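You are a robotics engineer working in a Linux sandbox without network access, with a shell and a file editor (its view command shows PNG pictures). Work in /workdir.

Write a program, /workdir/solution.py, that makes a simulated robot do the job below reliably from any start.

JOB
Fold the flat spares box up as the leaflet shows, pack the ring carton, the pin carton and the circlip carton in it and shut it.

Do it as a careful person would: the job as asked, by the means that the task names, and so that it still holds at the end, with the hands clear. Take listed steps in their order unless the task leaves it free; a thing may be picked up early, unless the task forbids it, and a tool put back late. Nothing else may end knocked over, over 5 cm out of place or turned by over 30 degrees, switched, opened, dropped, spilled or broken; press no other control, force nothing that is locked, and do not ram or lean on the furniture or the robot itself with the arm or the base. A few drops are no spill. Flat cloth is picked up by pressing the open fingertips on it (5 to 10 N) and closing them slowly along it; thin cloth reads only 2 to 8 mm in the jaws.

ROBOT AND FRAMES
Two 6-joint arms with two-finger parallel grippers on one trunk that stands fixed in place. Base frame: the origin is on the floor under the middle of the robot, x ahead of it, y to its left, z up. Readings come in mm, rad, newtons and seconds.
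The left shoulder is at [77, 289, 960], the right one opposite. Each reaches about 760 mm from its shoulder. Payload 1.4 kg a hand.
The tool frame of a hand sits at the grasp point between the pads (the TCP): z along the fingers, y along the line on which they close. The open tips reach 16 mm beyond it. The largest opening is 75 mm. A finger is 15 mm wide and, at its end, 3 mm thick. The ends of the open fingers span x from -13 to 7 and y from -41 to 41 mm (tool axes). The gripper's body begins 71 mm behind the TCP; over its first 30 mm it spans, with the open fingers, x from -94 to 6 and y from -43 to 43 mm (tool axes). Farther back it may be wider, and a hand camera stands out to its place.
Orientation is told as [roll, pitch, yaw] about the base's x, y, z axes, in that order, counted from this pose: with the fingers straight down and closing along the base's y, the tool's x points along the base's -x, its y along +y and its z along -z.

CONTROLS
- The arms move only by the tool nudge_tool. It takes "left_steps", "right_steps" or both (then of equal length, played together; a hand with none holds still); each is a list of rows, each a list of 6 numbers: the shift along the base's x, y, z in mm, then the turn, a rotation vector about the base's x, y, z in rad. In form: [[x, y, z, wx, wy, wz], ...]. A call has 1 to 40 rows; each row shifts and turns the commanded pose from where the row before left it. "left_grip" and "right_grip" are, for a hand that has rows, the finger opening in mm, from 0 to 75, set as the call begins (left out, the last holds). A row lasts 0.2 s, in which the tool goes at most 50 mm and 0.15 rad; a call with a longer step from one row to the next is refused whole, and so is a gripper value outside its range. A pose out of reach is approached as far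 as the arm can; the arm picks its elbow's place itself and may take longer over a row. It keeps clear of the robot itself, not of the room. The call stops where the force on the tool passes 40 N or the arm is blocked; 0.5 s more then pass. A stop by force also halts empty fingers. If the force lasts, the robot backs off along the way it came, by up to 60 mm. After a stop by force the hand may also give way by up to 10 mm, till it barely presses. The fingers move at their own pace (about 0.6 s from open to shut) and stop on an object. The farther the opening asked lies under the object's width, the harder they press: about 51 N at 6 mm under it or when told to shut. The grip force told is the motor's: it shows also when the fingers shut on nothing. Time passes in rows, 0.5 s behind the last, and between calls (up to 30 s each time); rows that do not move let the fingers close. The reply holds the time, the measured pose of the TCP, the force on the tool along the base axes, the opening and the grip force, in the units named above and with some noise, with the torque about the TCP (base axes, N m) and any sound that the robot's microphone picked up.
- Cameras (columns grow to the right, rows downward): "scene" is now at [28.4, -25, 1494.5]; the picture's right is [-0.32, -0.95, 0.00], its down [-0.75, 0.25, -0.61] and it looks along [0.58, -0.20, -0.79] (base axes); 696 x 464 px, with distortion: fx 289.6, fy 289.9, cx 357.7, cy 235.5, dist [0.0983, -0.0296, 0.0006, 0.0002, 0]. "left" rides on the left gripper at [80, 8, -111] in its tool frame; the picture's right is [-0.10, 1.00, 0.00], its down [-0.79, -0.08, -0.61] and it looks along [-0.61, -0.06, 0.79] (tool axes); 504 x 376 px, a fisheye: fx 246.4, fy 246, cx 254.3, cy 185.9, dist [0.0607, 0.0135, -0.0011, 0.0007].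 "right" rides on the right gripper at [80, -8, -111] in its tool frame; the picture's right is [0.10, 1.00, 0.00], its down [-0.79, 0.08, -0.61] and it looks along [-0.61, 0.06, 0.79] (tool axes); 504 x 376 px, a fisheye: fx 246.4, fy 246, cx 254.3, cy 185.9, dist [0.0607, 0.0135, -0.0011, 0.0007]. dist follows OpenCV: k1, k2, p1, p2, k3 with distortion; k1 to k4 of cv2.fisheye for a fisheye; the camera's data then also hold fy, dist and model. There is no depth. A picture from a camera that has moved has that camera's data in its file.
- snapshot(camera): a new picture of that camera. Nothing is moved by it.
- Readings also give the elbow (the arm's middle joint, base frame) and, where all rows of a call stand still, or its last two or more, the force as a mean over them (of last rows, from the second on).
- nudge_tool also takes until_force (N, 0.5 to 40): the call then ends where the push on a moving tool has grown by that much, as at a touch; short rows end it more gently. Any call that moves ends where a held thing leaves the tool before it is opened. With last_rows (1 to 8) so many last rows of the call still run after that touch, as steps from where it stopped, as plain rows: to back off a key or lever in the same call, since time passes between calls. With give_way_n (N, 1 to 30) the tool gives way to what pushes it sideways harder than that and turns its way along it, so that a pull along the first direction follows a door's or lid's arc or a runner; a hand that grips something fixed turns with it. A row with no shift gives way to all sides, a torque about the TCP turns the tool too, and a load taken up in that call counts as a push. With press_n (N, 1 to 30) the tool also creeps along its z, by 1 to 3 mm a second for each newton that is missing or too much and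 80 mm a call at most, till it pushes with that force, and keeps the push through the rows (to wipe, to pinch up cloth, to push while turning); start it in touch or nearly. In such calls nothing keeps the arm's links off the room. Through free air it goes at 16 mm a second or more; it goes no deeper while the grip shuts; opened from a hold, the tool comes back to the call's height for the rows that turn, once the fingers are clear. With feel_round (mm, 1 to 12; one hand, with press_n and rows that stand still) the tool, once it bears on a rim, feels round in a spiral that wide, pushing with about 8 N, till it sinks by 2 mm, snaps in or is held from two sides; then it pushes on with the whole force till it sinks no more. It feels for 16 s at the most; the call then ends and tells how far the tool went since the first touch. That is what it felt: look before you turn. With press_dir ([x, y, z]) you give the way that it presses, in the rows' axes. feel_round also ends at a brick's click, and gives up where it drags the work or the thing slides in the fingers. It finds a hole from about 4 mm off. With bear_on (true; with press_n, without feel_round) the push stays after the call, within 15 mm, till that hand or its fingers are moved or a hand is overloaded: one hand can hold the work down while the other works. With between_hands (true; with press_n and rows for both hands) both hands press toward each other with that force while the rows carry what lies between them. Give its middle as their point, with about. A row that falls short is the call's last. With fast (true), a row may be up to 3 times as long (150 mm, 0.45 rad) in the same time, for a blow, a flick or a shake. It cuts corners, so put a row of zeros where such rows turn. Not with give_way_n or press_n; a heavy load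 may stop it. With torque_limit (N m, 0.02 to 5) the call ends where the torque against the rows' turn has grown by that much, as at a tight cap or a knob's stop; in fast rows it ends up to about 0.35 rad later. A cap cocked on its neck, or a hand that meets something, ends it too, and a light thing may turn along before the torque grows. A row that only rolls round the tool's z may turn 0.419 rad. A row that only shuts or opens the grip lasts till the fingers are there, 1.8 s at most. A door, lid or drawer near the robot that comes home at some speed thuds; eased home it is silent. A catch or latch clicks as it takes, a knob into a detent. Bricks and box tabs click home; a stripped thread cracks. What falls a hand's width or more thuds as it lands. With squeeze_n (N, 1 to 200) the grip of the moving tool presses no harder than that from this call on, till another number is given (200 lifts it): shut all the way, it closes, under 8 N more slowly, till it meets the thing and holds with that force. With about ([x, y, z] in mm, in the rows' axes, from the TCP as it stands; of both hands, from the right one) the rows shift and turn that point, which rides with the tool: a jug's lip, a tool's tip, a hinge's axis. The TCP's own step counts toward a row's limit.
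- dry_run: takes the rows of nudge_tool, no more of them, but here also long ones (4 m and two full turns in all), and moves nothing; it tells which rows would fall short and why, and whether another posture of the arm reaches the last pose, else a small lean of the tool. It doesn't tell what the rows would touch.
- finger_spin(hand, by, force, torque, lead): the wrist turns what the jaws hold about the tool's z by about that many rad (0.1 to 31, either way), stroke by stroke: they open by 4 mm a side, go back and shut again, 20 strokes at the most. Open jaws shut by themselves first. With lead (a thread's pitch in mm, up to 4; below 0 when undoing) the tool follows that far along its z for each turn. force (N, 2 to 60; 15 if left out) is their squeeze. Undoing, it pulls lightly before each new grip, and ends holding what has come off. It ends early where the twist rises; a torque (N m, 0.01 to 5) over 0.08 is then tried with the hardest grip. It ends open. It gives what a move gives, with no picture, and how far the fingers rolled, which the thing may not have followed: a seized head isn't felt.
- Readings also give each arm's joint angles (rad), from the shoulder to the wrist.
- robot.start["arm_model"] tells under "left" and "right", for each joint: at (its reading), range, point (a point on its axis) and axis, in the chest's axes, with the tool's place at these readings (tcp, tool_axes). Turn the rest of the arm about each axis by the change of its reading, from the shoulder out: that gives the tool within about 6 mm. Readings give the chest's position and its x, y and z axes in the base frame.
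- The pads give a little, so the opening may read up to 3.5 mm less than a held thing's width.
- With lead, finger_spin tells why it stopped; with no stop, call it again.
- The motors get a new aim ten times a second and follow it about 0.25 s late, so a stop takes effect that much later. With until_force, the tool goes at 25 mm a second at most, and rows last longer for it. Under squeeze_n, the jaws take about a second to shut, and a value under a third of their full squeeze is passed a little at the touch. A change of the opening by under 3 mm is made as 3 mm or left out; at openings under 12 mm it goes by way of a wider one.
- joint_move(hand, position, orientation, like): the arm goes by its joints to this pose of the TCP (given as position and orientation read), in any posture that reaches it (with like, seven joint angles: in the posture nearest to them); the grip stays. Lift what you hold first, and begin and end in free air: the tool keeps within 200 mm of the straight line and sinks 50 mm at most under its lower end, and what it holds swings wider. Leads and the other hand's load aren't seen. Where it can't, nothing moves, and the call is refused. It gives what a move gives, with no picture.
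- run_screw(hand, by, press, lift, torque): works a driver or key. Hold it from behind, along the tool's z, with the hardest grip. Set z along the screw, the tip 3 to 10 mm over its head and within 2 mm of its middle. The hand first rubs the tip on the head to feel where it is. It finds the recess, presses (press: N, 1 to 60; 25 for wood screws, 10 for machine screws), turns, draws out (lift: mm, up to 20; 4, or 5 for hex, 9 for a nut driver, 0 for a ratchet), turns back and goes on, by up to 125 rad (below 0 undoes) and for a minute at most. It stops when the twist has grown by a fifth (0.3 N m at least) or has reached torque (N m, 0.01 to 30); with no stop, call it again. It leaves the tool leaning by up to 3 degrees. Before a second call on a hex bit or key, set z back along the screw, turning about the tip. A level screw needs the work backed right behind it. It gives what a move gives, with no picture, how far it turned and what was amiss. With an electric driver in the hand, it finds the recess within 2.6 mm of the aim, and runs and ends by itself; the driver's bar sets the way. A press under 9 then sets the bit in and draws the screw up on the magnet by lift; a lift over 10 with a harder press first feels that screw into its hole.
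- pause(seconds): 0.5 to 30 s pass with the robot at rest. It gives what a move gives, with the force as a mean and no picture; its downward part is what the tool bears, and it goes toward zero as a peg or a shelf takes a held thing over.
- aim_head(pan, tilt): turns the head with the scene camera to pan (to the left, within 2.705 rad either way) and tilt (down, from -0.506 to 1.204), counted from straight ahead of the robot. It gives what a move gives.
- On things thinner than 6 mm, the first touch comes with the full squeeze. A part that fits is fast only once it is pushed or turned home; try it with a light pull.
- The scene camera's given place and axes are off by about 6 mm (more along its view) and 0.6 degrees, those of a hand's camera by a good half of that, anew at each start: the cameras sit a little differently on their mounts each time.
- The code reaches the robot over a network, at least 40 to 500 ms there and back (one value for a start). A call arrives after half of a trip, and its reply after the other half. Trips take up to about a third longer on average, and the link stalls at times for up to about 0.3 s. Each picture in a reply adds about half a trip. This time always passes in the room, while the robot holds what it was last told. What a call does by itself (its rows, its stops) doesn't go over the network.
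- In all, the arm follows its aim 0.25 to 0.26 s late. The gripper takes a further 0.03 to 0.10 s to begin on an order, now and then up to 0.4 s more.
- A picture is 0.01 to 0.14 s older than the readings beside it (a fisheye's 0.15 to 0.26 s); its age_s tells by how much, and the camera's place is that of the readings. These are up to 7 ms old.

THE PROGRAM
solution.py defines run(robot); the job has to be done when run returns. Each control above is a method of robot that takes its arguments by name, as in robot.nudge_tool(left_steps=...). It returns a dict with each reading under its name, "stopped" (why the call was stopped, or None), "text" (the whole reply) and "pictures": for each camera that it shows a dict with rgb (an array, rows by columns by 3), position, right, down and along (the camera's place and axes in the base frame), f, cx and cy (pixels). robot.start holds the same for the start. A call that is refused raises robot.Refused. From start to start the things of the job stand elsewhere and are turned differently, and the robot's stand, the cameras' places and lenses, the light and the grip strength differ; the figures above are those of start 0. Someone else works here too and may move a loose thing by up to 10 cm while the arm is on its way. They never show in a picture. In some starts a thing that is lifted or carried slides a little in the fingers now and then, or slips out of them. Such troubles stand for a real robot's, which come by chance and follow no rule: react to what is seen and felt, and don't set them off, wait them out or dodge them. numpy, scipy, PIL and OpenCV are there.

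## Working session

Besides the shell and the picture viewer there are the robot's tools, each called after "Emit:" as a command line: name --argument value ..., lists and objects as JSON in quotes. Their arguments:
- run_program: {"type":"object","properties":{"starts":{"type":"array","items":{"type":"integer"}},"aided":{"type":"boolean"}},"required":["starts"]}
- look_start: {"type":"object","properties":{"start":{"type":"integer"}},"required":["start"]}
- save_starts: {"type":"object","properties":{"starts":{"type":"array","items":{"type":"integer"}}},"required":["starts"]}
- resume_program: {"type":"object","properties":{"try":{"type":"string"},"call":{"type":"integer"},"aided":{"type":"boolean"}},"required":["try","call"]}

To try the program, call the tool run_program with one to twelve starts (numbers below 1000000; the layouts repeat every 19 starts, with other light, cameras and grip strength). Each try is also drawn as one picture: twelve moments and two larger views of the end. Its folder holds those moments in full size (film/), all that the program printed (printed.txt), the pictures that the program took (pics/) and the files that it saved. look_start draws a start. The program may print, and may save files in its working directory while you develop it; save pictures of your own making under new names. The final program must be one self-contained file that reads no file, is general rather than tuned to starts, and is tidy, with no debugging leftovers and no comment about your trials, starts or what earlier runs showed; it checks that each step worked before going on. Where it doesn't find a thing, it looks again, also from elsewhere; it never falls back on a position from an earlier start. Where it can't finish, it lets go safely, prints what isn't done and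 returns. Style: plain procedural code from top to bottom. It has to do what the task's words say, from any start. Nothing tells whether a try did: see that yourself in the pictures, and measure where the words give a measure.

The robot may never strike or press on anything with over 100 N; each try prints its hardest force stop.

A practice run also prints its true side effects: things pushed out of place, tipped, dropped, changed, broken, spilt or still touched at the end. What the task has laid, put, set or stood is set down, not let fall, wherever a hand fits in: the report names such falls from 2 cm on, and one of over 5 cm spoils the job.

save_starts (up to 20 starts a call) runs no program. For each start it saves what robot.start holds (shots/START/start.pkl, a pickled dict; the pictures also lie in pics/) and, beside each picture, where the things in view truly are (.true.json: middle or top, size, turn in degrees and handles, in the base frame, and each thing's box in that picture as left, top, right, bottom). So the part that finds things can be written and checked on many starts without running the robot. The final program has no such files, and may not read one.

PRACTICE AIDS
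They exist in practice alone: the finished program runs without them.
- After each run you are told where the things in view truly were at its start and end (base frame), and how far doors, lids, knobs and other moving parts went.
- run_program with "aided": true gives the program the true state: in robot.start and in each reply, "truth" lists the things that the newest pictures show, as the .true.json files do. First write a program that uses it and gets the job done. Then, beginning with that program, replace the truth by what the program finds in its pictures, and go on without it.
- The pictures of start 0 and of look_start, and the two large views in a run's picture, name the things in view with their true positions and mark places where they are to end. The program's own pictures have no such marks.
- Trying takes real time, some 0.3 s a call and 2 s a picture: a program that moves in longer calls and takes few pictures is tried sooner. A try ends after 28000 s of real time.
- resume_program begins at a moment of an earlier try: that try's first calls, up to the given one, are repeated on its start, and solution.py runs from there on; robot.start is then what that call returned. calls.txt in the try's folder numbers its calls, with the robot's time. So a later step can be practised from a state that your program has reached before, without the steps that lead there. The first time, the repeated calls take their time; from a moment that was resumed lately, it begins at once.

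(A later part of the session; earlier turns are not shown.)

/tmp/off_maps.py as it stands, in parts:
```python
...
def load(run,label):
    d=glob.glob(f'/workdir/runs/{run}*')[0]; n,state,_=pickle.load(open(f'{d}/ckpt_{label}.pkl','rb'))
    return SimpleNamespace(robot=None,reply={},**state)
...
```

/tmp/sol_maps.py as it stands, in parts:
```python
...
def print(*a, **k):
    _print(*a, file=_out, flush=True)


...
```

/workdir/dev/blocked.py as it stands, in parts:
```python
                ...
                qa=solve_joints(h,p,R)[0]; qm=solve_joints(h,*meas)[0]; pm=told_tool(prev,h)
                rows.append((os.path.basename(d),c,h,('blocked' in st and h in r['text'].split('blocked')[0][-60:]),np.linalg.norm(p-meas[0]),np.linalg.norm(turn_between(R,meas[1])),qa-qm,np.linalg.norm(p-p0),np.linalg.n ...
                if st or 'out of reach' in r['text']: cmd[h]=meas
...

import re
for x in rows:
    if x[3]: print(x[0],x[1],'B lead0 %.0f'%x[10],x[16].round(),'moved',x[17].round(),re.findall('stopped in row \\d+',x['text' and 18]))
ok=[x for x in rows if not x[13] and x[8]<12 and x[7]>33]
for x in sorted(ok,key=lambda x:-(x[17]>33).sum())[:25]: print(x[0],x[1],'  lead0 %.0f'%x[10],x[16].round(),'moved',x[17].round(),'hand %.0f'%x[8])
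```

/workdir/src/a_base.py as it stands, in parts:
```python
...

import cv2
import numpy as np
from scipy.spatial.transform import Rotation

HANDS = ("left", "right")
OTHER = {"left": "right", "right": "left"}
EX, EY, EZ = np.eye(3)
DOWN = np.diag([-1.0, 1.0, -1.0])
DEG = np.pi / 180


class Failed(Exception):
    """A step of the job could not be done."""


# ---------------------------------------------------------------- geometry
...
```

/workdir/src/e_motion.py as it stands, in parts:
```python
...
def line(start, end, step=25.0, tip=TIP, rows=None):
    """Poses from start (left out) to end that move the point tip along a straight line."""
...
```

Emit:
run_program --starts '[8,7,14,6]' --aided true

```text
start 8: the program ran to its end; ended at 211 s after 138 calls; force stops 0; side effects: none; picture: runs/075_start8/film.png
truly, at the start (base frame, mm): flat spares box middle [317.0, 106.0, 741.0], turned -22.0 degrees; ring carton middle [224.0, -187.0, 749.0], turned -103.0 degrees; flat spares box inside top [318.0, 108.0, 743.0], turned -22.0 degrees; pin carton middle [206.0, -80.0, 750.0], turned -97.0 degrees; circlip carton middle [395.0, -174.0, 749.0], turned -171.0 degrees; flat spares box front wall middle [282.0, 17.0, 741.0], turned to -0.0 degrees (shut 90.0, open 0.0); flat spares box right front ear middle [394.0, -28.0, 741.0], turned to -0.0 degrees (shut 90.0, open 0.0); flat spares box left side middle [205.0, 151.0, 741.0], turned to 0.0 degrees (shut 90.0, open 0.0); flat spares box inner wall middle [262.0, -33.0, 741.0], turned to -0.0 degrees (shut 90.0, open 0.0); flat spares box wall top middle [272.0, -8.0, 741.0], turned to -0.0 degrees (shut 90.0, open 0.0); flat spares box left front ear middle [170.0,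 60.0, 741.0], turned to -0.0 degrees (shut 90.0, open 0.0); flat spares box back wall middle [353.0, 195.0, 741.0], turned to -0.0 degrees (shut 90.0, open 0.0); flat spares box left back ear middle [240.0, 239.0, 741.0], turned to 0.0 degrees (shut 90.0, open 0.0); flat spares box right side middle [430.0, 62.0, 741.0], turned to 0.0 degrees (shut 90.0, open 0.0); flat spares box right back ear middle [464.0, 151.0, 741.0], turned to 0.0 degrees (shut 90.0, open 0.0); flat spares box lid middle [386.0, 280.0, 741.0], turned to -0.0 degrees (shut 90.0, open 0.0)
truly, at the end (base frame, mm): flat spares box middle [317.0, 105.0, 742.0], turned -21.0 degrees; ring carton middle [224.0, -187.0, 749.0], turned -103.0 degrees; flat spares box inside top [318.0, 106.0, 743.0], turned -21.0 degrees; pin carton middle [206.0, -80.0, 750.0], turned -97.0 degrees; circlip carton middle [395.0, -174.0, 749.0], turned -171.0 degrees; flat spares box left lid wing middle [284.0, 321.0, 742.0], turned to 0.0 degrees (shut 90.0, open 0.0); flat spares box lid flap middle [417.0, 358.0, 741.0], turned to 0.0 degrees (shut 90.0, open 0.0); flat spares box lid middle [386.0, 278.0, 742.0], turned to -0.0 degrees (shut 90.0, open 0.0); flat spares box left back ear middle [240.0, 237.0, 742.0], turned to 0.0 degrees (shut 90.0, open 0.0); flat spares box back wall middle [352.0, 194.0, 742.0], turned to 0.0 degrees (shut 90.0, open 0.0); flat spares box right lid wing middle [489.0, 240.0, 742.0], turned to -0.0 degrees (shut 90.0, open 0.0); flat spares box left side middle [205.0, 149.0, 742.0], turned to 0.0 degrees (shut 90.0, open 0.0); flat spares box right back ear middle [464.0, 149.0, 742.0], turned to 0.0 degrees (shut 90.0, open 0.0); leaflet middle [634.0, 200.0, 873.0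], turned -90.0 degrees
truly, parts that move: flat spares box front wall turns from 90 (shut) to 0 (open) degrees: -0 at the start, -0 to -0 on the way, 0 at the end; flat spares box right front ear turns from 90 (shut) to 0 (open) degrees: -0 at the start, -0 to -0 on the way, 0 at the end; flat spares box left side turns from 90 (shut) to 0 (open) degrees: 0 at the start, 0 to 0 on the way, 0 at the end; flat spares box inner wall turns from 90 (shut) to 0 (open) degrees: -0 at the start, -0 to -0 on the way, 0 at the end; flat spares box wall top turns from 90 (shut) to 0 (open) degrees: -0 at the start, -0 to -0 on the way, -0 at the end; flat spares box left front ear turns from 90 (shut) to 0 (open) degrees: -0 at the start, -0 to -0 on the way, 0 at the end; flat spares box back wall turns from 90 (shut) to 0 (open) degrees: -0 at the start, -0 to -0 on the way, 0 at the end; flat spares box left back ear turns from 90 (shut) to 0 (open) degrees: 0 at the start, 0 to 0 on the way, 0 at the end

start 7: the program ran to its end; ended at 186 s after 100 calls; force stops 0; side effects: none; picture: runs/075_start7/film.png
truly, at the start (base frame, mm): flat spares box middle [509.0, 208.0, 741.0], turned 13.0 degrees; ring carton middle [574.0, -42.0, 749.0], turned 146.0 degrees; flat spares box inside top [509.0, 209.0, 743.0], turned 13.0 degrees; pin carton middle [499.0, -83.0, 750.0], turned 90.0 degrees; circlip carton middle [517.0, -164.0, 749.0], turned 143.0 degrees; flat spares box left side middle [392.0, 181.0, 741.0], turned to 0.0 degrees (shut 90.0, open 0.0); flat spares box left front ear middle [414.0, 86.0, 741.0], turned to -0.0 degrees (shut 90.0, open 0.0); flat spares box left back ear middle [371.0, 274.0, 741.0], turned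 to 0.0 degrees (shut 90.0, open 0.0); flat spares box front wall middle [531.0, 114.0, 741.0], turned to -0.0 degrees (shut 90.0, open 0.0); flat spares box back wall middle [488.0, 301.0, 741.0], turned to -0.0 degrees (shut 90.0, open 0.0); flat spares box wall top middle [537.0, 88.0, 741.0], turned to -0.0 degrees (shut 90.0, open 0.0); flat spares box left lid wing middle [360.0, 368.0, 741.0], turned to 0.0 degrees (shut 90.0, open 0.0); flat spares box inner wall middle [543.0, 62.0, 741.0], turned to 0.0 degrees (shut 90.0, open 0.0); flat spares box lid middle [468.0, 389.0, 741.0], turned to 0.0 degrees (shut 90.0, open 0.0); flat spares box right side middle [627.0, 235.0, 741.0], turned to 0.0 degrees (shut 90.0, open 0.0); flat spares box right front ear middle [649.0, 140.0, 741.0], turned to -0.0 degrees (shut 90.0, open 0.0)
truly, at the end (base frame, mm): flat spares box middle [510.0, 206.0, 742.0], turned 13.0 degrees; ring carton middle [574.0, -42.0, 749.0], turned 146.0 degrees; flat spares box inside top [509.0, 208.0, 743.0], turned 13.0 degrees; pin carton middle [499.0, -83.0, 750.0], turned 90.0 degrees; circlip carton middle [517.0, -164.0, 749.0], turned 143.0 degrees; flat spares box left lid wing middle [360.0, 366.0, 741.0], turned to 0.0 degrees (shut 90.0, open 0.0); flat spares box left back ear middle [371.0, 272.0, 742.0], turned to 0.0 degrees (shut 90.0, open 0.0); flat spares box lid middle [468.0, 388.0, 741.0], turned to -0.0 degrees (shut 90.0, open 0.0); flat spares box lid flap middle [449.0, 472.0, 741.0], turned to -0.0 degrees (shut 90.0, open 0.0); flat spares box back wall middle [488.0, 300.0, 742.0], turned to -0.0 degrees (shut 90.0, open 0.0); flat spares box left side middle [392.0, 179.0, 742.0], turned to 1.1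 degrees (shut 90.0, open 0.0); flat spares box right lid wing middle [574.0, 415.0, 742.0], turned to 0.0 degrees (shut 90.0, open 0.0); flat spares box right back ear middle [606.0, 326.0, 742.0], turned to 0.0 degrees (shut 90.0, open 0.0); flat spares box left front ear middle [414.0, 84.0, 742.0], turned to 0.0 degrees (shut 90.0, open 0.0)
truly, parts that move: flat spares box left side turns from 90 (shut) to 0 (open) degrees: 0 at the start, 0 to 3.2 on the way, 1.1 at the end; flat spares box left front ear turns from 90 (shut) to 0 (open) degrees: -0 at the start, -0 to -0 on the way, 0 at the end; flat spares box left back ear turns from 90 (shut) to 0 (open) degrees: 0 at the start, 0 to 0 on the way, 0 at the end; flat spares box front wall turns from 90 (shut) to 0 (open) degrees: -0 at the start, -0 to -0 on the way, 0 at the end; flat spares box back wall turns from 90 (shut) to 0 (open) degrees: -0 at the start, -0 to -0 on the way, -0 at the end; flat spares box wall top turns from 90 (shut) to 0 (open) degrees: -0 at the start, -0 to -0 on the way, -0 at the end; flat spares box left lid wing turns from 90 (shut) to 0 (open) degrees: 0 at the start, 0 to 0 on the way, 0 at the end; flat spares box inner wall turns from 90 (shut) to 0 (open) degrees: 0 at the start, 0 to 0 on the way, -0 at the end

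start 14: the program ran to its end; ended at 222 s after 122 calls; force stops 0; side effects: none; picture: runs/075_start14/film.png
truly, at the start (base frame, mm): flat spares box middle [301.0, 43.0, 741.0], turned 7.0 degrees; ring carton middle [238.0, -277.0, 749.0], turned -94.0 degrees; flat spares box inside top [301.0, 45.0, 743.0], turned 7.0 degrees; pin carton middle [200.0, -173.0, 750.0], turned 138.0 degrees; circlip carton middle [333.0, -280.0, 749.0], turned -172.0 degrees; flat spares box left side middle [181.0, 29.0, 741.0], turned to 0.0 degrees (shut 90.0, open 0.0); flat spares box back wall middle [290.0, 138.0, 741.0], turned to -0.0 degrees (shut 90.0, open 0.0); flat spares box front wall middle [312.0, -52.0, 741.0], turned to -0.0 degrees (shut 90.0, open 0.0); flat spares box wall top middle [315.0, -79.0, 741.0], turned to -0.0 degrees (shut 90.0, open 0.0); flat spares box left back ear middle [170.0, 124.0, 741.0], turned to 0.0 degrees (shut 90.0, open 0.0); flat spares box left front ear middle [192.0, -68.0, 741.0], turned to -0.0 degrees (shut 90.0, open 0.0); flat spares box right side middle [421.0, 57.0, 741.0], turned to 0.0 degrees (shut 90.0, open 0.0); flat spares box inner wall middle [318.0, -106.0, 741.0], turned to -0.0 degrees (shut 90.0, open 0.0); flat spares box right back ear middle [410.0, 151.0, 741.0], turned to 0.0 degrees (shut 90.0, open 0.0); flat spares box right front ear middle [432.0, -40.0, 741.0], turned to -0.0 degrees (shut 90.0, open 0.0); flat spares box lid middle [280.0, 228.0, 741.0], turned to -0.0 degrees (shut 90.0, open 0.0)
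truly, at the end (base frame, mm): flat spares box middle [301.0, 43.0, 742.0], turned 6.0 degrees; ring carton middle [238.0, -277.0, 749.0], turned -94.0 degrees; flat spares box inside top [301.0, 44.0, 743.0], turned 6.0 degrees; pin carton middle [200.0, -173.0, 750.0], turned 138.0 degrees; circlip carton middle [333.0, -280.0, 749.0], turned -172.0 degrees; flat spares box lid flap middle [270.0, 313.0, 742.0], turned to 0.0 degrees (shut 90.0, open 0.0); flat spares box lid middle [280.0, 228.0, 741.0], turned to 0.0 degrees (shut 90.0, open 0.0); flat spares box right lid wing middle [389.0, 243.0, 742.0], turned to 0.0 degrees (shut 90.0, open 0.0); flat spares box left lid wing middle [170.0, 219.0, 742.0], turned to 0.0 degrees (shut 90.0, open 0.0); flat spares box back wall middle [290.0, 138.0, 742.0], turned to -0.0 degrees (shut 90.0, open 0.0); flat spares box right back ear middle [410.0, 151.0, 742.0], turned to 0.0 degrees (shut 90.0, open 0.0); flat spares box inner wall middle [317.0, -106.0, 742.0], turned to -0.0 degrees (shut 90.0, open 0.0); flat spares box left back ear middle [170.0, 124.0, 742.0], turned to 0.0 degrees (shut 90.0, open 0.0); flat spares box wall top middle [314.0, -80.0, 742.0], turned to -0.0 degrees (shut 90.0, open 0.0); leaflet middle [611.0, 130.0, 873.0], turned -87.0 degrees; flat spares box front wall middle [311.0, -52.0, 742.0], turned to 0.0 degrees (shut 90.0, open 0.0)
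truly, parts that move: flat spares box left side turns from 90 (shut) to 0 (open) degrees: 0 at the start, 0 to 0 on the way, 0 at the end; flat spares box back wall turns from 90 (shut) to 0 (open) degrees: -0 at the start, -0 to -0 on the way, -0 at the end; flat spares box front wall turns from 90 (shut) to 0 (open) degrees: -0 at the start, -0 to -0 on the way, 0 at the end; flat spares box wall top turns from 90 (shut) to 0 (open) degrees: -0 at the start, -0 to -0 on the way, -0 at the end; flat spares box left back ear turns from 90 (shut) to 0 (open) degrees: 0 at the start, 0 to 0 on the way, 0 at the end; flat spares box left front ear turns from 90 (shut) to 0 (open) degrees: -0 at the start, -0 to -0 on the way, 0 at the end; flat spares box right side turns from 90 (shut) to 0 (open) degrees: 0 at the start, 0 to 12.9 on the way, 0 at the end; flat spares box inner wall turns from 90 (shut) to 0 (open) degrees: -0 at the start, -0 to -0 on the way, -0 at the end

start 6: the program ran to its end; ended at 213 s after 141 calls; force stops 0; side effects: none; picture: runs/075_start6/film.png
truly, at the start (base frame, mm): flat spares box middle [428.0, 58.0, 741.0], turned -3.0 degrees; ring carton middle [625.0, -138.0, 749.0], turned -59.0 degrees; flat spares box inside top [428.0, 59.0, 743.0], turned -3.0 degrees; pin carton middle [462.0, -198.0, 750.0], turned 113.0 degrees; circlip carton middle [343.0, -167.0, 749.0], turned 13.0 degrees; flat spares box inner wall middle [421.0, -92.0, 741.0], turned to -0.0 degrees (shut 90.0, open 0.0); flat spares box wall top middle [422.0, -66.0, 741.0], turned to -0.0 degrees (shut 90.0, open 0.0); flat spares box left front ear middle [303.0, -34.0, 741.0], turned to -0.0 degrees (shut 90.0, open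 0.0); flat spares box front wall middle [423.0, -38.0, 741.0], turned to -0.0 degrees (shut 90.0, open 0.0); flat spares box left side middle [308.0, 63.0, 741.0], turned to 0.0 degrees (shut 90.0, open 0.0); flat spares box left back ear middle [312.0, 158.0, 741.0], turned to 0.0 degrees (shut 90.0, open 0.0); flat spares box left lid wing middle [327.0, 252.0, 741.0], turned to 0.0 degrees (shut 90.0, open 0.0); flat spares box right front ear middle [544.0, -46.0, 741.0], turned to -0.0 degrees (shut 90.0, open 0.0); flat spares box back wall middle [433.0, 153.0, 741.0], turned to -0.0 degrees (shut 90.0, open 0.0); flat spares box lid middle [437.0, 244.0, 741.0], turned to -0.0 degrees (shut 90.0, open 0.0); flat spares box right side middle [549.0, 52.0, 741.0], turned to 0.0 degrees (shut 90.0, open 0.0)
truly, at the end (base frame, mm): flat spares box middle [430.0, 61.0, 741.0], turned -4.0 degrees; ring carton middle [625.0, -138.0, 749.0], turned -59.0 degrees; flat spares box inside top [430.0, 63.0, 743.0], turned -4.0 degrees; pin carton middle [462.0, -198.0, 750.0], turned 113.0 degrees; circlip carton middle [343.0, -167.0, 749.0], turned 13.0 degrees; flat spares box left lid wing middle [334.0, 258.0, 742.0], turned to 0.0 degrees (shut 90.0, open 0.0); flat spares box lid flap middle [450.0, 332.0, 742.0], turned to 0.0 degrees (shut 90.0, open 0.0); flat spares box lid middle [444.0, 247.0, 741.0], turned to 0.0 degrees (shut 90.0, open 0.0); flat spares box left back ear middle [317.0, 165.0, 742.0], turned to 0.0 degrees (shut 90.0, open 0.0); flat spares box back wall middle [437.0, 156.0, 741.0], turned to -0.0 degrees (shut 90.0, open 0.0); flat spares box right lid wing middle [554.0, 241.0, 742.0], turned to 0.2 degrees (shut 90.0, open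 0.0); flat spares box inner wall middle [419.0, -89.0, 742.0], turned to -0.0 degrees (shut 90.0, open 0.0); flat spares box left side middle [310.0, 70.0, 742.0], turned to 1.0 degrees (shut 90.0, open 0.0); flat spares box wall top middle [421.0, -62.0, 742.0], turned to -0.0 degrees (shut 90.0, open 0.0)
truly, parts that move: flat spares box inner wall turns from 90 (shut) to 0 (open) degrees: -0 at the start, -0 to -0 on the way, -0 at the end; flat spares box wall top turns from 90 (shut) to 0 (open) degrees: -0 at the start, -0 to -0 on the way, -0 at the end; flat spares box left front ear turns from 90 (shut) to 0 (open) degrees: -0 at the start, -0 to -0 on the way, -0 at the end; flat spares box front wall turns from 90 (shut) to 0 (open) degrees: -0 at the start, -0 to -0 on the way, 0 at the end; flat spares box left side turns from 90 (shut) to 0 (open) degrees: 0 at the start, 0 to 12.6 on the way, 1 at the end; flat spares box left back ear turns from 90 (shut) to 0 (open) degrees: 0 at the start, 0 to 0 on the way, 0 at the end; flat spares box left lid wing turns from 90 (shut) to 0 (open) degrees: 0 at the start, 0 to 0 on the way, 0 at the end; flat spares box right front ear turns from 90 (shut) to 0 (open) degrees: -0 at the start, -0 to -0 on the way, 0 at the end
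```

```bash
cd /workdir && ./p "" 170 'RESULT|!!|>>|File|Error|stopped'
```

```text
== 075_start14
  49 >> lift side+: l 1.3/1.9 at [145.   0.] z [-17. -43. -89.] hold [-32.   0.] [ 17.  54. -82.] var 0.0 1s
RESULT tilt 6 lean 26 askew 0 (contact 0 from corner) rest 0.0 reached 12 lost at 3.5 P 2.7 13 12 11 12 12 -0
RESULT tilt 14 lean 26 askew 0 (contact -0 from corner) rest -0.0 reached 12 lost at 4.5 P 2.6 13 12 11 10 -0
  83 !! the left hand cannot reach where it is needed  s+ -0
RESULT 6 10 failed the left hand cannot reach where it is needed
RESULT tilt 6 lean 26 askew -10 (contact 4 from corner) rest 0.0 reached 0 lost at 9.5 P 0.4 
RESULT tilt 22 lean 26 askew 0 (contact 0 from corner) rest 0.0 reached 11 lost at 8.5 P 2.5 0
 101 !! the left hand cannot reach where it is needed  s+ 0
RESULT 14 10 failed the left hand cannot reach where it is needed
RESULT tilt 6 lean 26 askew 0 (contact 0 from corner) rest 0.0 reached 11 lost at 2.5 P 2.5 12 11 10 12 11 10 0
== 075_start6
  32 >> lift side-: l 0.8/1.5 at [-145.    0.] z [  9. -45. -89.] hold [ 32. -20.] [ -9.  59. -80.] var 0.0 1s
   [51] stopped in row 4 (left hand): the arm was blocked; the commanded pose is now the measured one
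  51 !! the left hand was stopped at the box  s- 7
RESULT 6 0 failed the left hand was stopped at the box
   [61] stopped in row 1 (right hand): the arm was blocked; the commanded pose is now the measured one
  61 !! the left hand was stopped at the box  s- 4
RESULT 14 0 failed the left hand was stopped at the box
   [77] stopped in row 2 (left hand): the arm was blocked; the commanded pose is now the measured one
  77 !! the left hand was stopped at the box  s- 6
RESULT 6 10 failed the left hand was stopped at the box
   [85] stopped in row 3 (right hand): the arm was blocked; the commanded pose is now the measured one
  85 !! the left hand was stopped at the box 
RESULT 6 -10 failed the left hand was stopped at the box
RESULT tilt 22 lean -27 askew 0 (contact 0 from corner) rest 1.0 reached 12 lost at 1.5 P 4.1 12 11 10 10 10 10 10 10
   [122] stopped in row 4 (right hand): the arm was blocked; the commanded pose is now the measured one
 122 !! the left hand was stopped at the box  s- 9
RESULT 14 10 failed the left hand was stopped at the box
   [136] stopped in row 2 (left hand): the arm was blocked; the commanded pose is now the measured one
 136 !! the left hand was stopped at the box  s- 9
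RESULT 6 0 failed the left hand was stopped at the box
== 075_start7
  32 >> lift side-: r 1.0/1.6 at [-145.    0.] z [  8.  59. -80.] hold [32.  0.] [ -2. -51. -86.] var 0.0 0s
   [44] stopped in row 3 (right hand): the arm was blocked (hand on something outside); the commanded pose is now the measured one
  44 !! the right hand was stopped at the box 
RESULT 6 0 failed the right hand was stopped at the box
   [52] stopped in row 1 (right hand): the arm was blocked (hand on something outside); the commanded pose is now the measured one
  52 !! the right hand was stopped at the box 
RESULT 14 0 failed the right hand was stopped at the box
  59 !! the right hand cannot reach where it is needed 
RESULT 6 10 failed the right hand cannot reach where it is needed
RESULT tilt 6 lean 36 askew -10 (contact 2 from corner) rest 1.1 reached 0 lost at 9.5 P 2.4 
   [78] stopped in row 3 (right hand): the arm was blocked (hand on something outside); the commanded pose is now the measured one
  78 !! the right hand was stopped at the box 
RESULT 22 0 failed the right hand was stopped at the box
   [86] stopped in row 1 (right hand): the arm was blocked (hand on something outside); the commanded pose is now the measured one
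  86 !! the right hand was stopped at the box 
RESULT 14 10 failed the right hand was stopped at the box
   [95] stopped in row 1 (right hand): the arm was blocked (hand on something outside); the commanded pose is now the measured one
  95 !! the right hand was stopped at the box  s- 3
RESULT 6 0 failed the right hand was stopped at the box
== 075_start8
  36 >> lift side+: r 0.9/1.5 at [145.   0.] z [ -8.  59. -80.] hold [-32.   0.] [  5. -51. -86.] var 0.0 1s
RESULT tilt 6 lean -36 askew 0 (contact -0 from corner) rest 0.0 reached 9 lost at 2.5 P 2.3 10 10 10 10 10 10 -0
RESULT tilt 14 lean -36 askew 0 (contact 0 from corner) rest -0.0 reached 10 lost at 2.5 P 2.4 11 11 11 11 11 9 -0
RESULT tilt 6 lean -36 askew 10 (contact 1 from corner) rest -0.0 reached 11 lost at 3.5 P 2.2 11 13 12 10 10 -0
RESULT tilt 6 lean -36 askew -10 (contact -2 from corner) rest -0.0 reached 0 lost at 9.5 P 2.4 
RESULT tilt 22 lean -36 askew 0 (contact -0 from corner) rest 0.0 reached 12 lost at 5.5 P 2.4 12 12 12 0
RESULT tilt 14 lean -36 askew 10 (contact -0 from corner) rest 0.0 reached 11 lost at 5.5 P 2.6 11 11 11 0
RESULT tilt 6 lean -36 askew 0 (contact -0 from corner) rest 0.0 reached 10 lost at 2.5 P 2.4 10 10 10 10 10 10 0
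```

```bash
cd /workdir && python3 - <<'EOF'
s=open('/workdir/dev/blocked.py').read()
s=s[:s.index("import re\nfor x in rows")]+'''
import re
for x in rows:
    if x[3] and x[0]>'075': print(x[0][4:],x[1],x[2][0],'B lead0 %.0f'%x[10],x[16].round(),'moved',x[17].round(),re.findall('in row \\\\d+',x[18]),'rot %.2f'%x[5],x[6],x[15].round(),'dt %.1f'%x[12])
print()
for x in rows:
    if x[0]=='075_start6' and (40<x[1]<62) or x[0]=='075_start7' and 38<x[1]<53: print(x[0][4:],x[1],x[2][0],'B' if x[3] else ' ','lead0 %.0f'%x[10],x[16].round(),'hand %.0f'%x[8],'rot %.2f'%x[5],x[6],'dt %.1f'%x[12])
'''
open('/workdir/dev/blocked.py','w').write(s)
EOF
python3 dev/blocked.py
```

```text
3932
start6 51 l B lead0 99 [101. 102. 103. 104.] moved [2. 3. 4. 5.] ['in row 4'] rot 0.38 [ 0.   -0.06 -0.05 -0.24  0.15  0.  ] [ 84. -32.  58.] dt 1.9
start6 61 r B lead0 122 [129.] moved [11.] ['in row 1'] rot 0.40 [ 0.03  0.14  0.09  0.17 -0.14  0.05] [-85. -58. -90.] dt 1.3
start6 77 l B lead0 104 [99. 99.] moved [7. 7.] ['in row 2'] rot 0.36 [ 0.02 -0.05 -0.06 -0.21  0.11 -0.05] [ 83. -30.  53.] dt 1.5
start6 85 r B lead0 123 [126. 127. 127.] moved [7. 9. 9.] ['in row 3'] rot 0.39 [ 0.03  0.13  0.1   0.16 -0.15  0.05] [-83. -58. -89.] dt 1.7
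start6 122 r B lead0 128 [128. 128. 128. 128.] moved [0. 0. 0. 1.] ['in row 4'] rot 0.40 [ 0.03  0.13  0.09  0.17 -0.15  0.05] [-85. -58. -89.] dt 1.9
start6 136 l B lead0 101 [90. 90.] moved [12. 12.] ['in row 2'] rot 0.33 [ 0.02 -0.05 -0.04 -0.2   0.12 -0.04] [ 78. -21.  48.] dt 1.5
start7 44 r B lead0 94 [108. 107. 115.] moved [19. 20. 29.] ['in row 3'] rot 0.34 [-0.07 -0.03 -0.12 -0.14 -0.07  0.09] [92. 13. 73.] dt 1.8
start7 52 r B lead0 68 [82.] moved [19.] ['in row 1'] rot 0.28 [-0.05 -0.03 -0.02 -0.18 -0.1   0.05] [69.  9. 48.] dt 1.4
start7 78 r B lead0 85 [100.  95. 101.] moved [18. 16. 21.] ['in row 3'] rot 0.30 [-0.05 -0.07 -0.03 -0.15 -0.1   0.06] [71.  7. 75.] dt 1.9
start7 86 r B lead0 71 [85.] moved [20.] ['in row 1'] rot 0.29 [-0.05 -0.02 -0.04 -0.18 -0.1   0.06] [74. 11. 47.] dt 1.4
start7 95 r B lead0 86 [96.] moved [15.] ['in row 1'] rot 0.31 [-0.06 -0.04 -0.05 -0.17 -0.1   0.06] [82. 11. 57.] dt 1.5

start6 41 l   lead0 16 [16. 23. 27. 30. 33. 33.] hand 23 rot 0.03 [-0.03  0.02  0.03 -0.04  0.03  0.05] dt 1.9
start6 42 l   lead0 14 [11. 17.] hand 3 rot 0.06 [-0.03  0.02  0.03 -0.04  0.06  0.06] dt 1.0
start6 43 l   lead0 15 [16. 18.] hand 1 rot 0.05 [-0.04  0.04  0.03 -0.05  0.06  0.04] dt 1.0
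start6 44 l   lead0 17 [ 9. 16. 30. 45. 59.] hand 11 rot 0.20 [-0.01  0.01 -0.03 -0.14  0.12  0.  ] dt 1.5
start6 44 r   lead0 113 [116. 119. 123. 126. 130.] hand 6 rot 0.37 [ 0.02  0.18  0.01  0.18 -0.15  0.04] dt 1.5
start6 45 l   lead0 49 [66. 72.] hand 1 rot 0.27 [-0.    0.   -0.04 -0.19  0.14 -0.01] dt 1.0
start6 45 r   lead0 127 [131. 132.] hand 1 rot 0.40 [ 0.02  0.18  0.01  0.21 -0.13  0.04] dt 1.0
start6 46 l   lead0 70 [72. 74. 75.] hand 0 rot 0.29 [-0.   -0.   -0.04 -0.2   0.14 -0.01] dt 1.2
start6 46 r   lead0 131 [131. 131. 131.] hand 0 rot 0.40 [ 0.02  0.18  0.01  0.21 -0.13  0.04] dt 1.2
start6 47 l   lead0 75 [90. 93. 94. 95.] hand 4 rot 0.33 [ 0.   -0.05 -0.05 -0.2   0.14 -0.02] dt 1.4
start6 47 r   lead0 131 [131. 131. 132. 132.] hand 0 rot 0.40 [ 0.02  0.18  0.01  0.2  -0.13  0.04] dt 1.4
start6 48 l   lead0 93 [93. 94. 96. 97.] hand 2 rot 0.34 [-0.   -0.05 -0.05 -0.2   0.15 -0.02] dt 1.4
start6 48 r   lead0 131 [131. 131. 132. 132.] hand 0 rot 0.40 [ 0.02  0.18  0.01  0.21 -0.14  0.04] dt 1.4
start6 49 l   lead0 96 [94. 96. 98. 99.] hand 2 rot 0.35 [ 0.   -0.06 -0.05 -0.2   0.15 -0.01] dt 1.3
start6 49 r   lead0 132 [131. 132. 132. 132.] hand 0 rot 0.41 [ 0.02  0.18  0.01  0.21 -0.14  0.04] dt 1.3
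start6 50 l   lead0 98 [96. 97. 99. 99.] hand 1 rot 0.35 [ 0.   -0.06 -0.05 -0.21  0.15  0.  ] dt 1.4
start6 50 r   lead0 132 [132. 132. 132. 132.] hand 0 rot 0.41 [ 0.03  0.18  0.01  0.21 -0.14  0.04] dt 1.4
start6 51 l B lead0 99 [101. 102. 103. 104.] hand 4 rot 0.38 [ 0.   -0.06 -0.05 -0.24  0.15  0.  ] dt 1.9
start6 51 r   lead0 132 [132. 132. 132. 133.] hand 9 rot 0.44 [ 0.03  0.19  0.01  0.23 -0.14  0.04] dt 1.9
start6 52 l   lead0 0 [20. 29. 39.] hand 30 rot 0.01 [ 0.01 -0.03 -0.01  0.04 -0.02 -0.01] dt 1.2
start6 53 l   lead0 9 [10. 15. 20. 23.] hand 22 rot 0.02 [-0.01 -0.02  0.02 -0.01  0.01  0.01] dt 1.4
start6 55 l   lead0 5 [12. 18. 22. 25. 28. 28.] hand 23 rot 0.03 [-0.01  0.01  0.01  0.    0.01 -0.  ] dt 1.9
start6 56 l   lead0 11 [ 8. 14.] hand 3 rot 0.04 [ 0.    0.01  0.02 -0.   -0.02  0.  ] dt 1.0
start6 57 l   lead0 13 [14. 15.] hand 6 rot 0.02 [ 0.    0.01  0.01 -0.01 -0.02 -0.01] dt 1.0
start6 58 l   lead0 9 [5. 8.] hand 3 rot 0.02 [ 0.    0.02  0.   -0.   -0.01  0.01] dt 0.9
start6 59 l   lead0 8 [ 5.  4.  6.  9. 14. 21. 28. 35. 36. 36. 36. 36.] hand 11 rot 0.06 [ 0.01 -0.03 -0.02  0.    0.01 -0.02] dt 3.0
start6 59 r   lead0 1 [ 40.  78. 116. 117. 118. 119. 119. 120. 120. 120. 120. 120.] hand 8 rot 0.30 [ 0.    0.12  0.07  0.07 -0.18  0.05] dt 3.0
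start6 60 l   lead0 25 [44. 64.] hand 2 rot 0.19 [ 0.03 -0.02 -0.06 -0.09  0.07 -0.02] dt 1.0
start6 60 r   lead0 113 [119. 125.] hand 3 rot 0.35 [ 0.02  0.12  0.08  0.12 -0.15  0.05] dt 1.0
start6 61 l   lead0 62 [81.] hand 2 rot 0.27 [ 0.03 -0.01 -0.07 -0.16  0.1  -0.03] dt 1.3
start6 61 r B lead0 122 [129.] hand 9 rot 0.40 [ 0.03  0.14  0.09  0.17 -0.14  0.05] dt 1.3
start7 39 r   lead0 12 [22. 29. 33. 35. 38. 38.] hand 18 rot 0.03 [-0.02  0.06 -0.04  0.01  0.03  0.04] dt 2.4
start7 40 r   lead0 21 [19. 22.] hand 1 rot 0.01 [-0.02  0.06 -0.05 -0.01  0.01  0.03] dt 1.1
start7 41 l   lead0 92 [ 93.  94.  95.  96.  99. 102. 105.] hand 2 rot 0.27 [-0.03  0.16  0.04  0.03  0.14 -0.02] dt 2.2
start7 41 r   lead0 21 [16. 19. 25. 33. 46. 58. 71.] hand 15 rot 0.16 [-0.05  0.06 -0.1  -0.07 -0.06  0.07] dt 2.2
start7 42 l   lead0 105 [108. 109. 109. 109. 109.] hand 3 rot 0.29 [-0.03  0.17  0.03  0.06  0.13 -0.01] dt 1.8
start7 42 r   lead0 56 [72. 78. 80. 82. 84.] hand 2 rot 0.26 [-0.06  0.04 -0.1  -0.14 -0.07  0.08] dt 1.8
start7 43 l   lead0 106 [106.] hand 0 rot 0.29 [-0.03  0.17  0.03  0.06  0.13 -0.01] dt 0.9
start7 43 r   lead0 82 [95.] hand 1 rot 0.29 [-0.07  0.   -0.09 -0.16 -0.06  0.09] dt 0.9
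start7 44 l   lead0 106 [106. 106. 106.] hand 7 rot 0.31 [-0.03  0.17  0.05  0.07  0.14 -0.02] dt 1.8
start7 44 r B lead0 94 [108. 107. 115.] hand 4 rot 0.34 [-0.07 -0.03 -0.12 -0.14 -0.07  0.09] dt 1.8
start7 45 r   lead0 0 [21. 31. 41.] hand 31 rot 0.02 [ 0.   -0.02 -0.    0.04  0.01  0.01] dt 1.5
start7 46 r   lead0 12 [10. 15. 20. 23. 26.] hand 28 rot 0.03 [ 0.01 -0.04  0.02 -0.02 -0.01 -0.01] dt 1.7
start7 48 r   lead0 17 [17. 27. 30. 33. 36. 36.] hand 12 rot 0.04 [ 0.01  0.04  0.01 -0.02  0.02  0.01] dt 2.4
start7 49 r   lead0 25 [17. 21.] hand 1 rot 0.02 [ 0.01  0.04 -0.01 -0.03  0.01 -0.01] dt 1.1
start7 50 l   lead0 1 [ 32.  62.  92.  93.  94.  97. 100. 104.] hand 7 rot 0.25 [-0.02  0.14  0.05  0.03  0.12 -0.03] dt 2.4
start7 50 r   lead0 21 [13.  5.  4. 10. 21. 29. 42. 56.] hand 16 rot 0.14 [-0.03  0.02 -0.02 -0.09 -0.08  0.04] dt 2.4
start7 51 l   lead0 97 [100. 101. 101. 101. 101.] hand 1 rot 0.27 [-0.03  0.14  0.06  0.05  0.12 -0.03] dt 1.8
start7 51 r   lead0 39 [56. 62. 65. 67. 70.] hand 2 rot 0.23 [-0.04  0.   -0.04 -0.15 -0.1   0.05] dt 1.8
start7 52 l   lead0 101 [101.] hand 7 rot 0.29 [-0.03  0.14  0.08  0.05  0.13 -0.03] dt 1.4
start7 52 r B lead0 68 [82.] hand 4 rot 0.28 [-0.05 -0.03 -0.02 -0.18 -0.1   0.05] dt 1.4
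```

```bash
cd /workdir && python3 - <<'EOF'
s=open('/workdir/dev/blocked.py').read()
s=s.replace(",r['text']))",",r['text'],np.array(r[h+'_wrist_force']),np.array(prev[h+'_wrist_force']),np.array(r[h+'_wrist_torque']),qm,meas[0]-pm[0]))")
s=s[:s.index("import re\nfor x in rows")]+'''
import cv2
img=np.full((700,1400,3),255,np.uint8)
for x in rows:
    if x[13] and not x[3]: continue
    F=np.linalg.norm(x[20] if x[3] else x[19]); c=(0,0,255) if x[3] else (120,120,120)
    cv2.circle(img,(int(F*20),700-int(x[4]*4.5)),4 if x[3] else 2,c,-1)
    cv2.circle(img,(700+int(x[5]*1400),700-int(x[4]*4.5)),4 if x[3] else 2,c,-1)
for l in range(0,160,20): cv2.putText(img,str(l),(2,700-int(l*4.5)),0,.4,(0,0,0)); cv2.line(img,(0,700-int(l*4.5)),(1400,700-int(l*4.5)),(220,220,220))
for f in range(0,35,5): cv2.putText(img,str(f),(f*20,695),0,.4,(0,0,0))
for f in range(0,5): cv2.putText(img,str(f/10),(700+f*140,695),0,.4,(0,0,0))
cv2.imwrite('/workdir/pics/blocked.png',img)
for x in rows:
    if x[3]: print(x[0][:],x[1],x[2][0],'B lead %.0f'%x[4],'F after',x[19].round(),'before',x[20].round(),'hand',x[23].round(),'q',x[22])
'''
open('/workdir/dev/blocked.py','w').write(s)
EOF
python3 dev/blocked.py; python3 - <<'EOF'
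import pickle
log,_=pickle.load(open('/workdir/runs/075_start6/log.pkl','rb'))
for c,n,kw,r in log:
    if c in (50,51): print(r['text'])
EOF
```

```text
3932
026_start13 34 r B lead 137 F after [5. 4. 2.] before [-10. -10.   1.] hand [ -1.  -1. -20.] q [ 0.77  1.16  0.99  0.67  0.03 -1.43]
032_start11 46 r B lead 108 F after [-1. -0.  0.] before [-13. -10.   5.] hand [-3. -0.  5.] q [0.92 0.61 2.01 0.09 0.46 0.91]
074_start3 40 r B lead 93 F after [-0. -0. -0.] before [-10.  -6.   3.] hand [-4.  1.  4.] q [0.97 1.18 0.89 0.59 0.45 0.92]
074_start3 56 r B lead 91 F after [ 0.  0. -0.] before [-17. -16.   4.] hand [-3.  0.  6.] q [0.96 1.18 0.88 0.59 0.45 0.93]
074_start3 72 r B lead 96 F after [-2. -0. -0.] before [-15. -12.   4.] hand [-3.  1.  4.] q [0.97 1.2  0.87 0.59 0.44 0.92]
074_start3 88 r B lead 95 F after [-2. -1. -0.] before [-14.  -9.   3.] hand [-3.  1.  5.] q [0.94 1.14 0.93 0.69 0.32 0.99]
074_start7 40 r B lead 106 F after [-3. -4.  1.] before [-16. -11.   2.] hand [-3.  0.  6.] q [0.86 1.21 0.84 0.65 0.43 0.87]
074_start7 56 r B lead 94 F after [-1. -2. -0.] before [-16.  -9.   2.] hand [-4. -0.  6.] q [0.84 1.16 0.89 0.76 0.31 0.93]
074_start7 72 r B lead 99 F after [-2. -0.  0.] before [-17. -12.   4.] hand [-4. -0.  6.] q [0.87 1.17 0.92 0.59 0.41 0.86]
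074_start7 88 r B lead 97 F after [-2. -2. -1.] before [-20. -15.   2.] hand [-4. -1.  6.] q [0.84 1.16 0.9  0.76 0.3  0.93]
075_start6 51 l B lead 107 F after [-1.  0. -1.] before [-12.   1.  -8.] hand [-4.  1. -0.] q [-0.66  0.46  2.25  0.1  -0.33 -0.96]
075_start6 61 r B lead 136 F after [ 0. -0.  3.] before [ 6.  0. 22.] hand [6. 0. 6.] q [ 0.5   1.16  1.06  0.6   0.59 -0.25]
075_start6 77 l B lead 103 F after [ 0. -0. -0.] before [-12.   2.  -7.] hand [-4.  1. -1.] q [-0.67  0.48  2.19  0.2  -0.39 -1.13]
075_start6 85 r B lead 135 F after [ 1. -2.  3.] before [ 8.  1. 19.] hand [6. 0. 5.] q [ 0.5   1.17  1.06  0.61  0.59 -0.26]
075_start6 122 r B lead 136 F after [ 1. -2.  4.] before [ 7. -0. 19.] hand [ 7. -0.  6.] q [ 0.5   1.17  1.06  0.6   0.6  -0.26]
075_start6 136 l B lead 94 F after [ 0. -1. -0.] before [-12.   2.  -6.] hand [-4.  2. -1.] q [-0.65  0.46  2.24  0.11 -0.34 -0.97]
075_start7 44 r B lead 118 F after [-4. -3. -1.] before [-16.  -9.   0.] hand [-4. -0.  0.] q [0.86 1.2  0.88 0.62 0.43 0.87]
075_start7 52 r B lead 85 F after [-2. -2.  2.] before [-15. -10.   3.] hand [-4. -0. -0.] q [0.89 1.07 1.15 0.37 0.34 0.88]
075_start7 78 r B lead 104 F after [-2. -2. -0.] before [-10.  -3.  -0.] hand [-4.  0. -0.] q [0.92 0.98 1.36 0.15 0.25 0.92]
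075_start7 86 r B lead 89 F after [-3. -2. -1.] before [-18. -13.   3.] hand [-4. -0.  0.] q [0.87 1.13 1.02 0.52 0.43 1.05]
075_start7 95 r B lead 101 F after [-5. -4. -1.] before [-19. -11.  -0.] hand [-5. -0.  0.] q [0.86 1.2  0.86 0.64 0.43 0.86]
clock: 90.9
left_position: [327.4, 67.2, 762.4]
left_orientation: [0.122, -0.461, -1.707]
left_wrist_force: [-12.4, 1.2, -7.9]
left_wrist_torque: [-0.07, -0.08, -0.07]
left_grip_width: 75.0
left_grip_force: 0.0
left_joint angles: [0.661, 0.459, 0.0, 2.25, 0.08, 1.243, -0.958]
left_elbow: [167.8, 216.2, 1196.9]
right_position: [457.4, 36.8, 748.0]
right_orientation: [0.625, -0.15, 0.297]
right_wrist_force: [10.8, 2.5, 18.1]
right_wrist_torque: [0.06, 0.2, -0.04]
right_grip_width: 0.0
right_grip_force: 39.4
right_joint angles: [0.51, 1.166, 0.0, 1.073, 0.609, 0.993, 0.251]
right_elbow: [289.1, -172.0, 1064.1]
left joints allow a turn about the tool's z of: [1.047, -3.142]
right joints allow a turn about the tool's z of: [1.92, -0.524]
chest position: [-0.2, 0.1, 959.8]
chest axes: [[1.0, 0.0, 0.0003], [0.0, 1.0, 0.0], [-0.0003, 0.0, 1.0]]
head pan, tilt: [0.136, 0.998]
clock: 92.8
left_position: [323.4, 68.6, 762.0]
left_orientation: [0.103, -0.457, -1.702]
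left_wrist_force: [-1.0, 0.2, -0.7]
left_wrist_torque: [-0.03, -0.14, -0.06]
left_grip_width: 75.0
left_grip_force: 0.0
left_joint angles: [0.663, 0.457, 0.0, 2.251, 0.098, 1.237, -0.958]
left_elbow: [167.8, 216.2, 1196.9]
right_position: [464.4, 37.4, 754.3]
right_orientation: [0.637, -0.175, 0.288]
right_wrist_force: [1.5, -0.3, 1.2]
right_wrist_torque: [-0.05, 0.04, -0.02]
right_grip_width: 0.0
right_grip_force: 40.1
right_joint angles: [0.503, 1.157, 0.0, 1.072, 0.592, 0.988, 0.255]
right_elbow: [289.0, -173.9, 1066.0]
left joints allow a turn about the tool's z of: [1.047, -3.142]
right joints allow a turn about the tool's z of: [1.745, -2.269]
chest position: [0.1, 0.1, 959.8]
chest axes: [[1.0, 0.0, 0.0], [0.0, 1.0, 0.0], [0.0, 0.0, 1.0]]
head pan, tilt: [0.136, 0.998]
stops so far: 1
stopped in row 4 (left hand): the arm was blocked; the commanded pose is now the measured one
```

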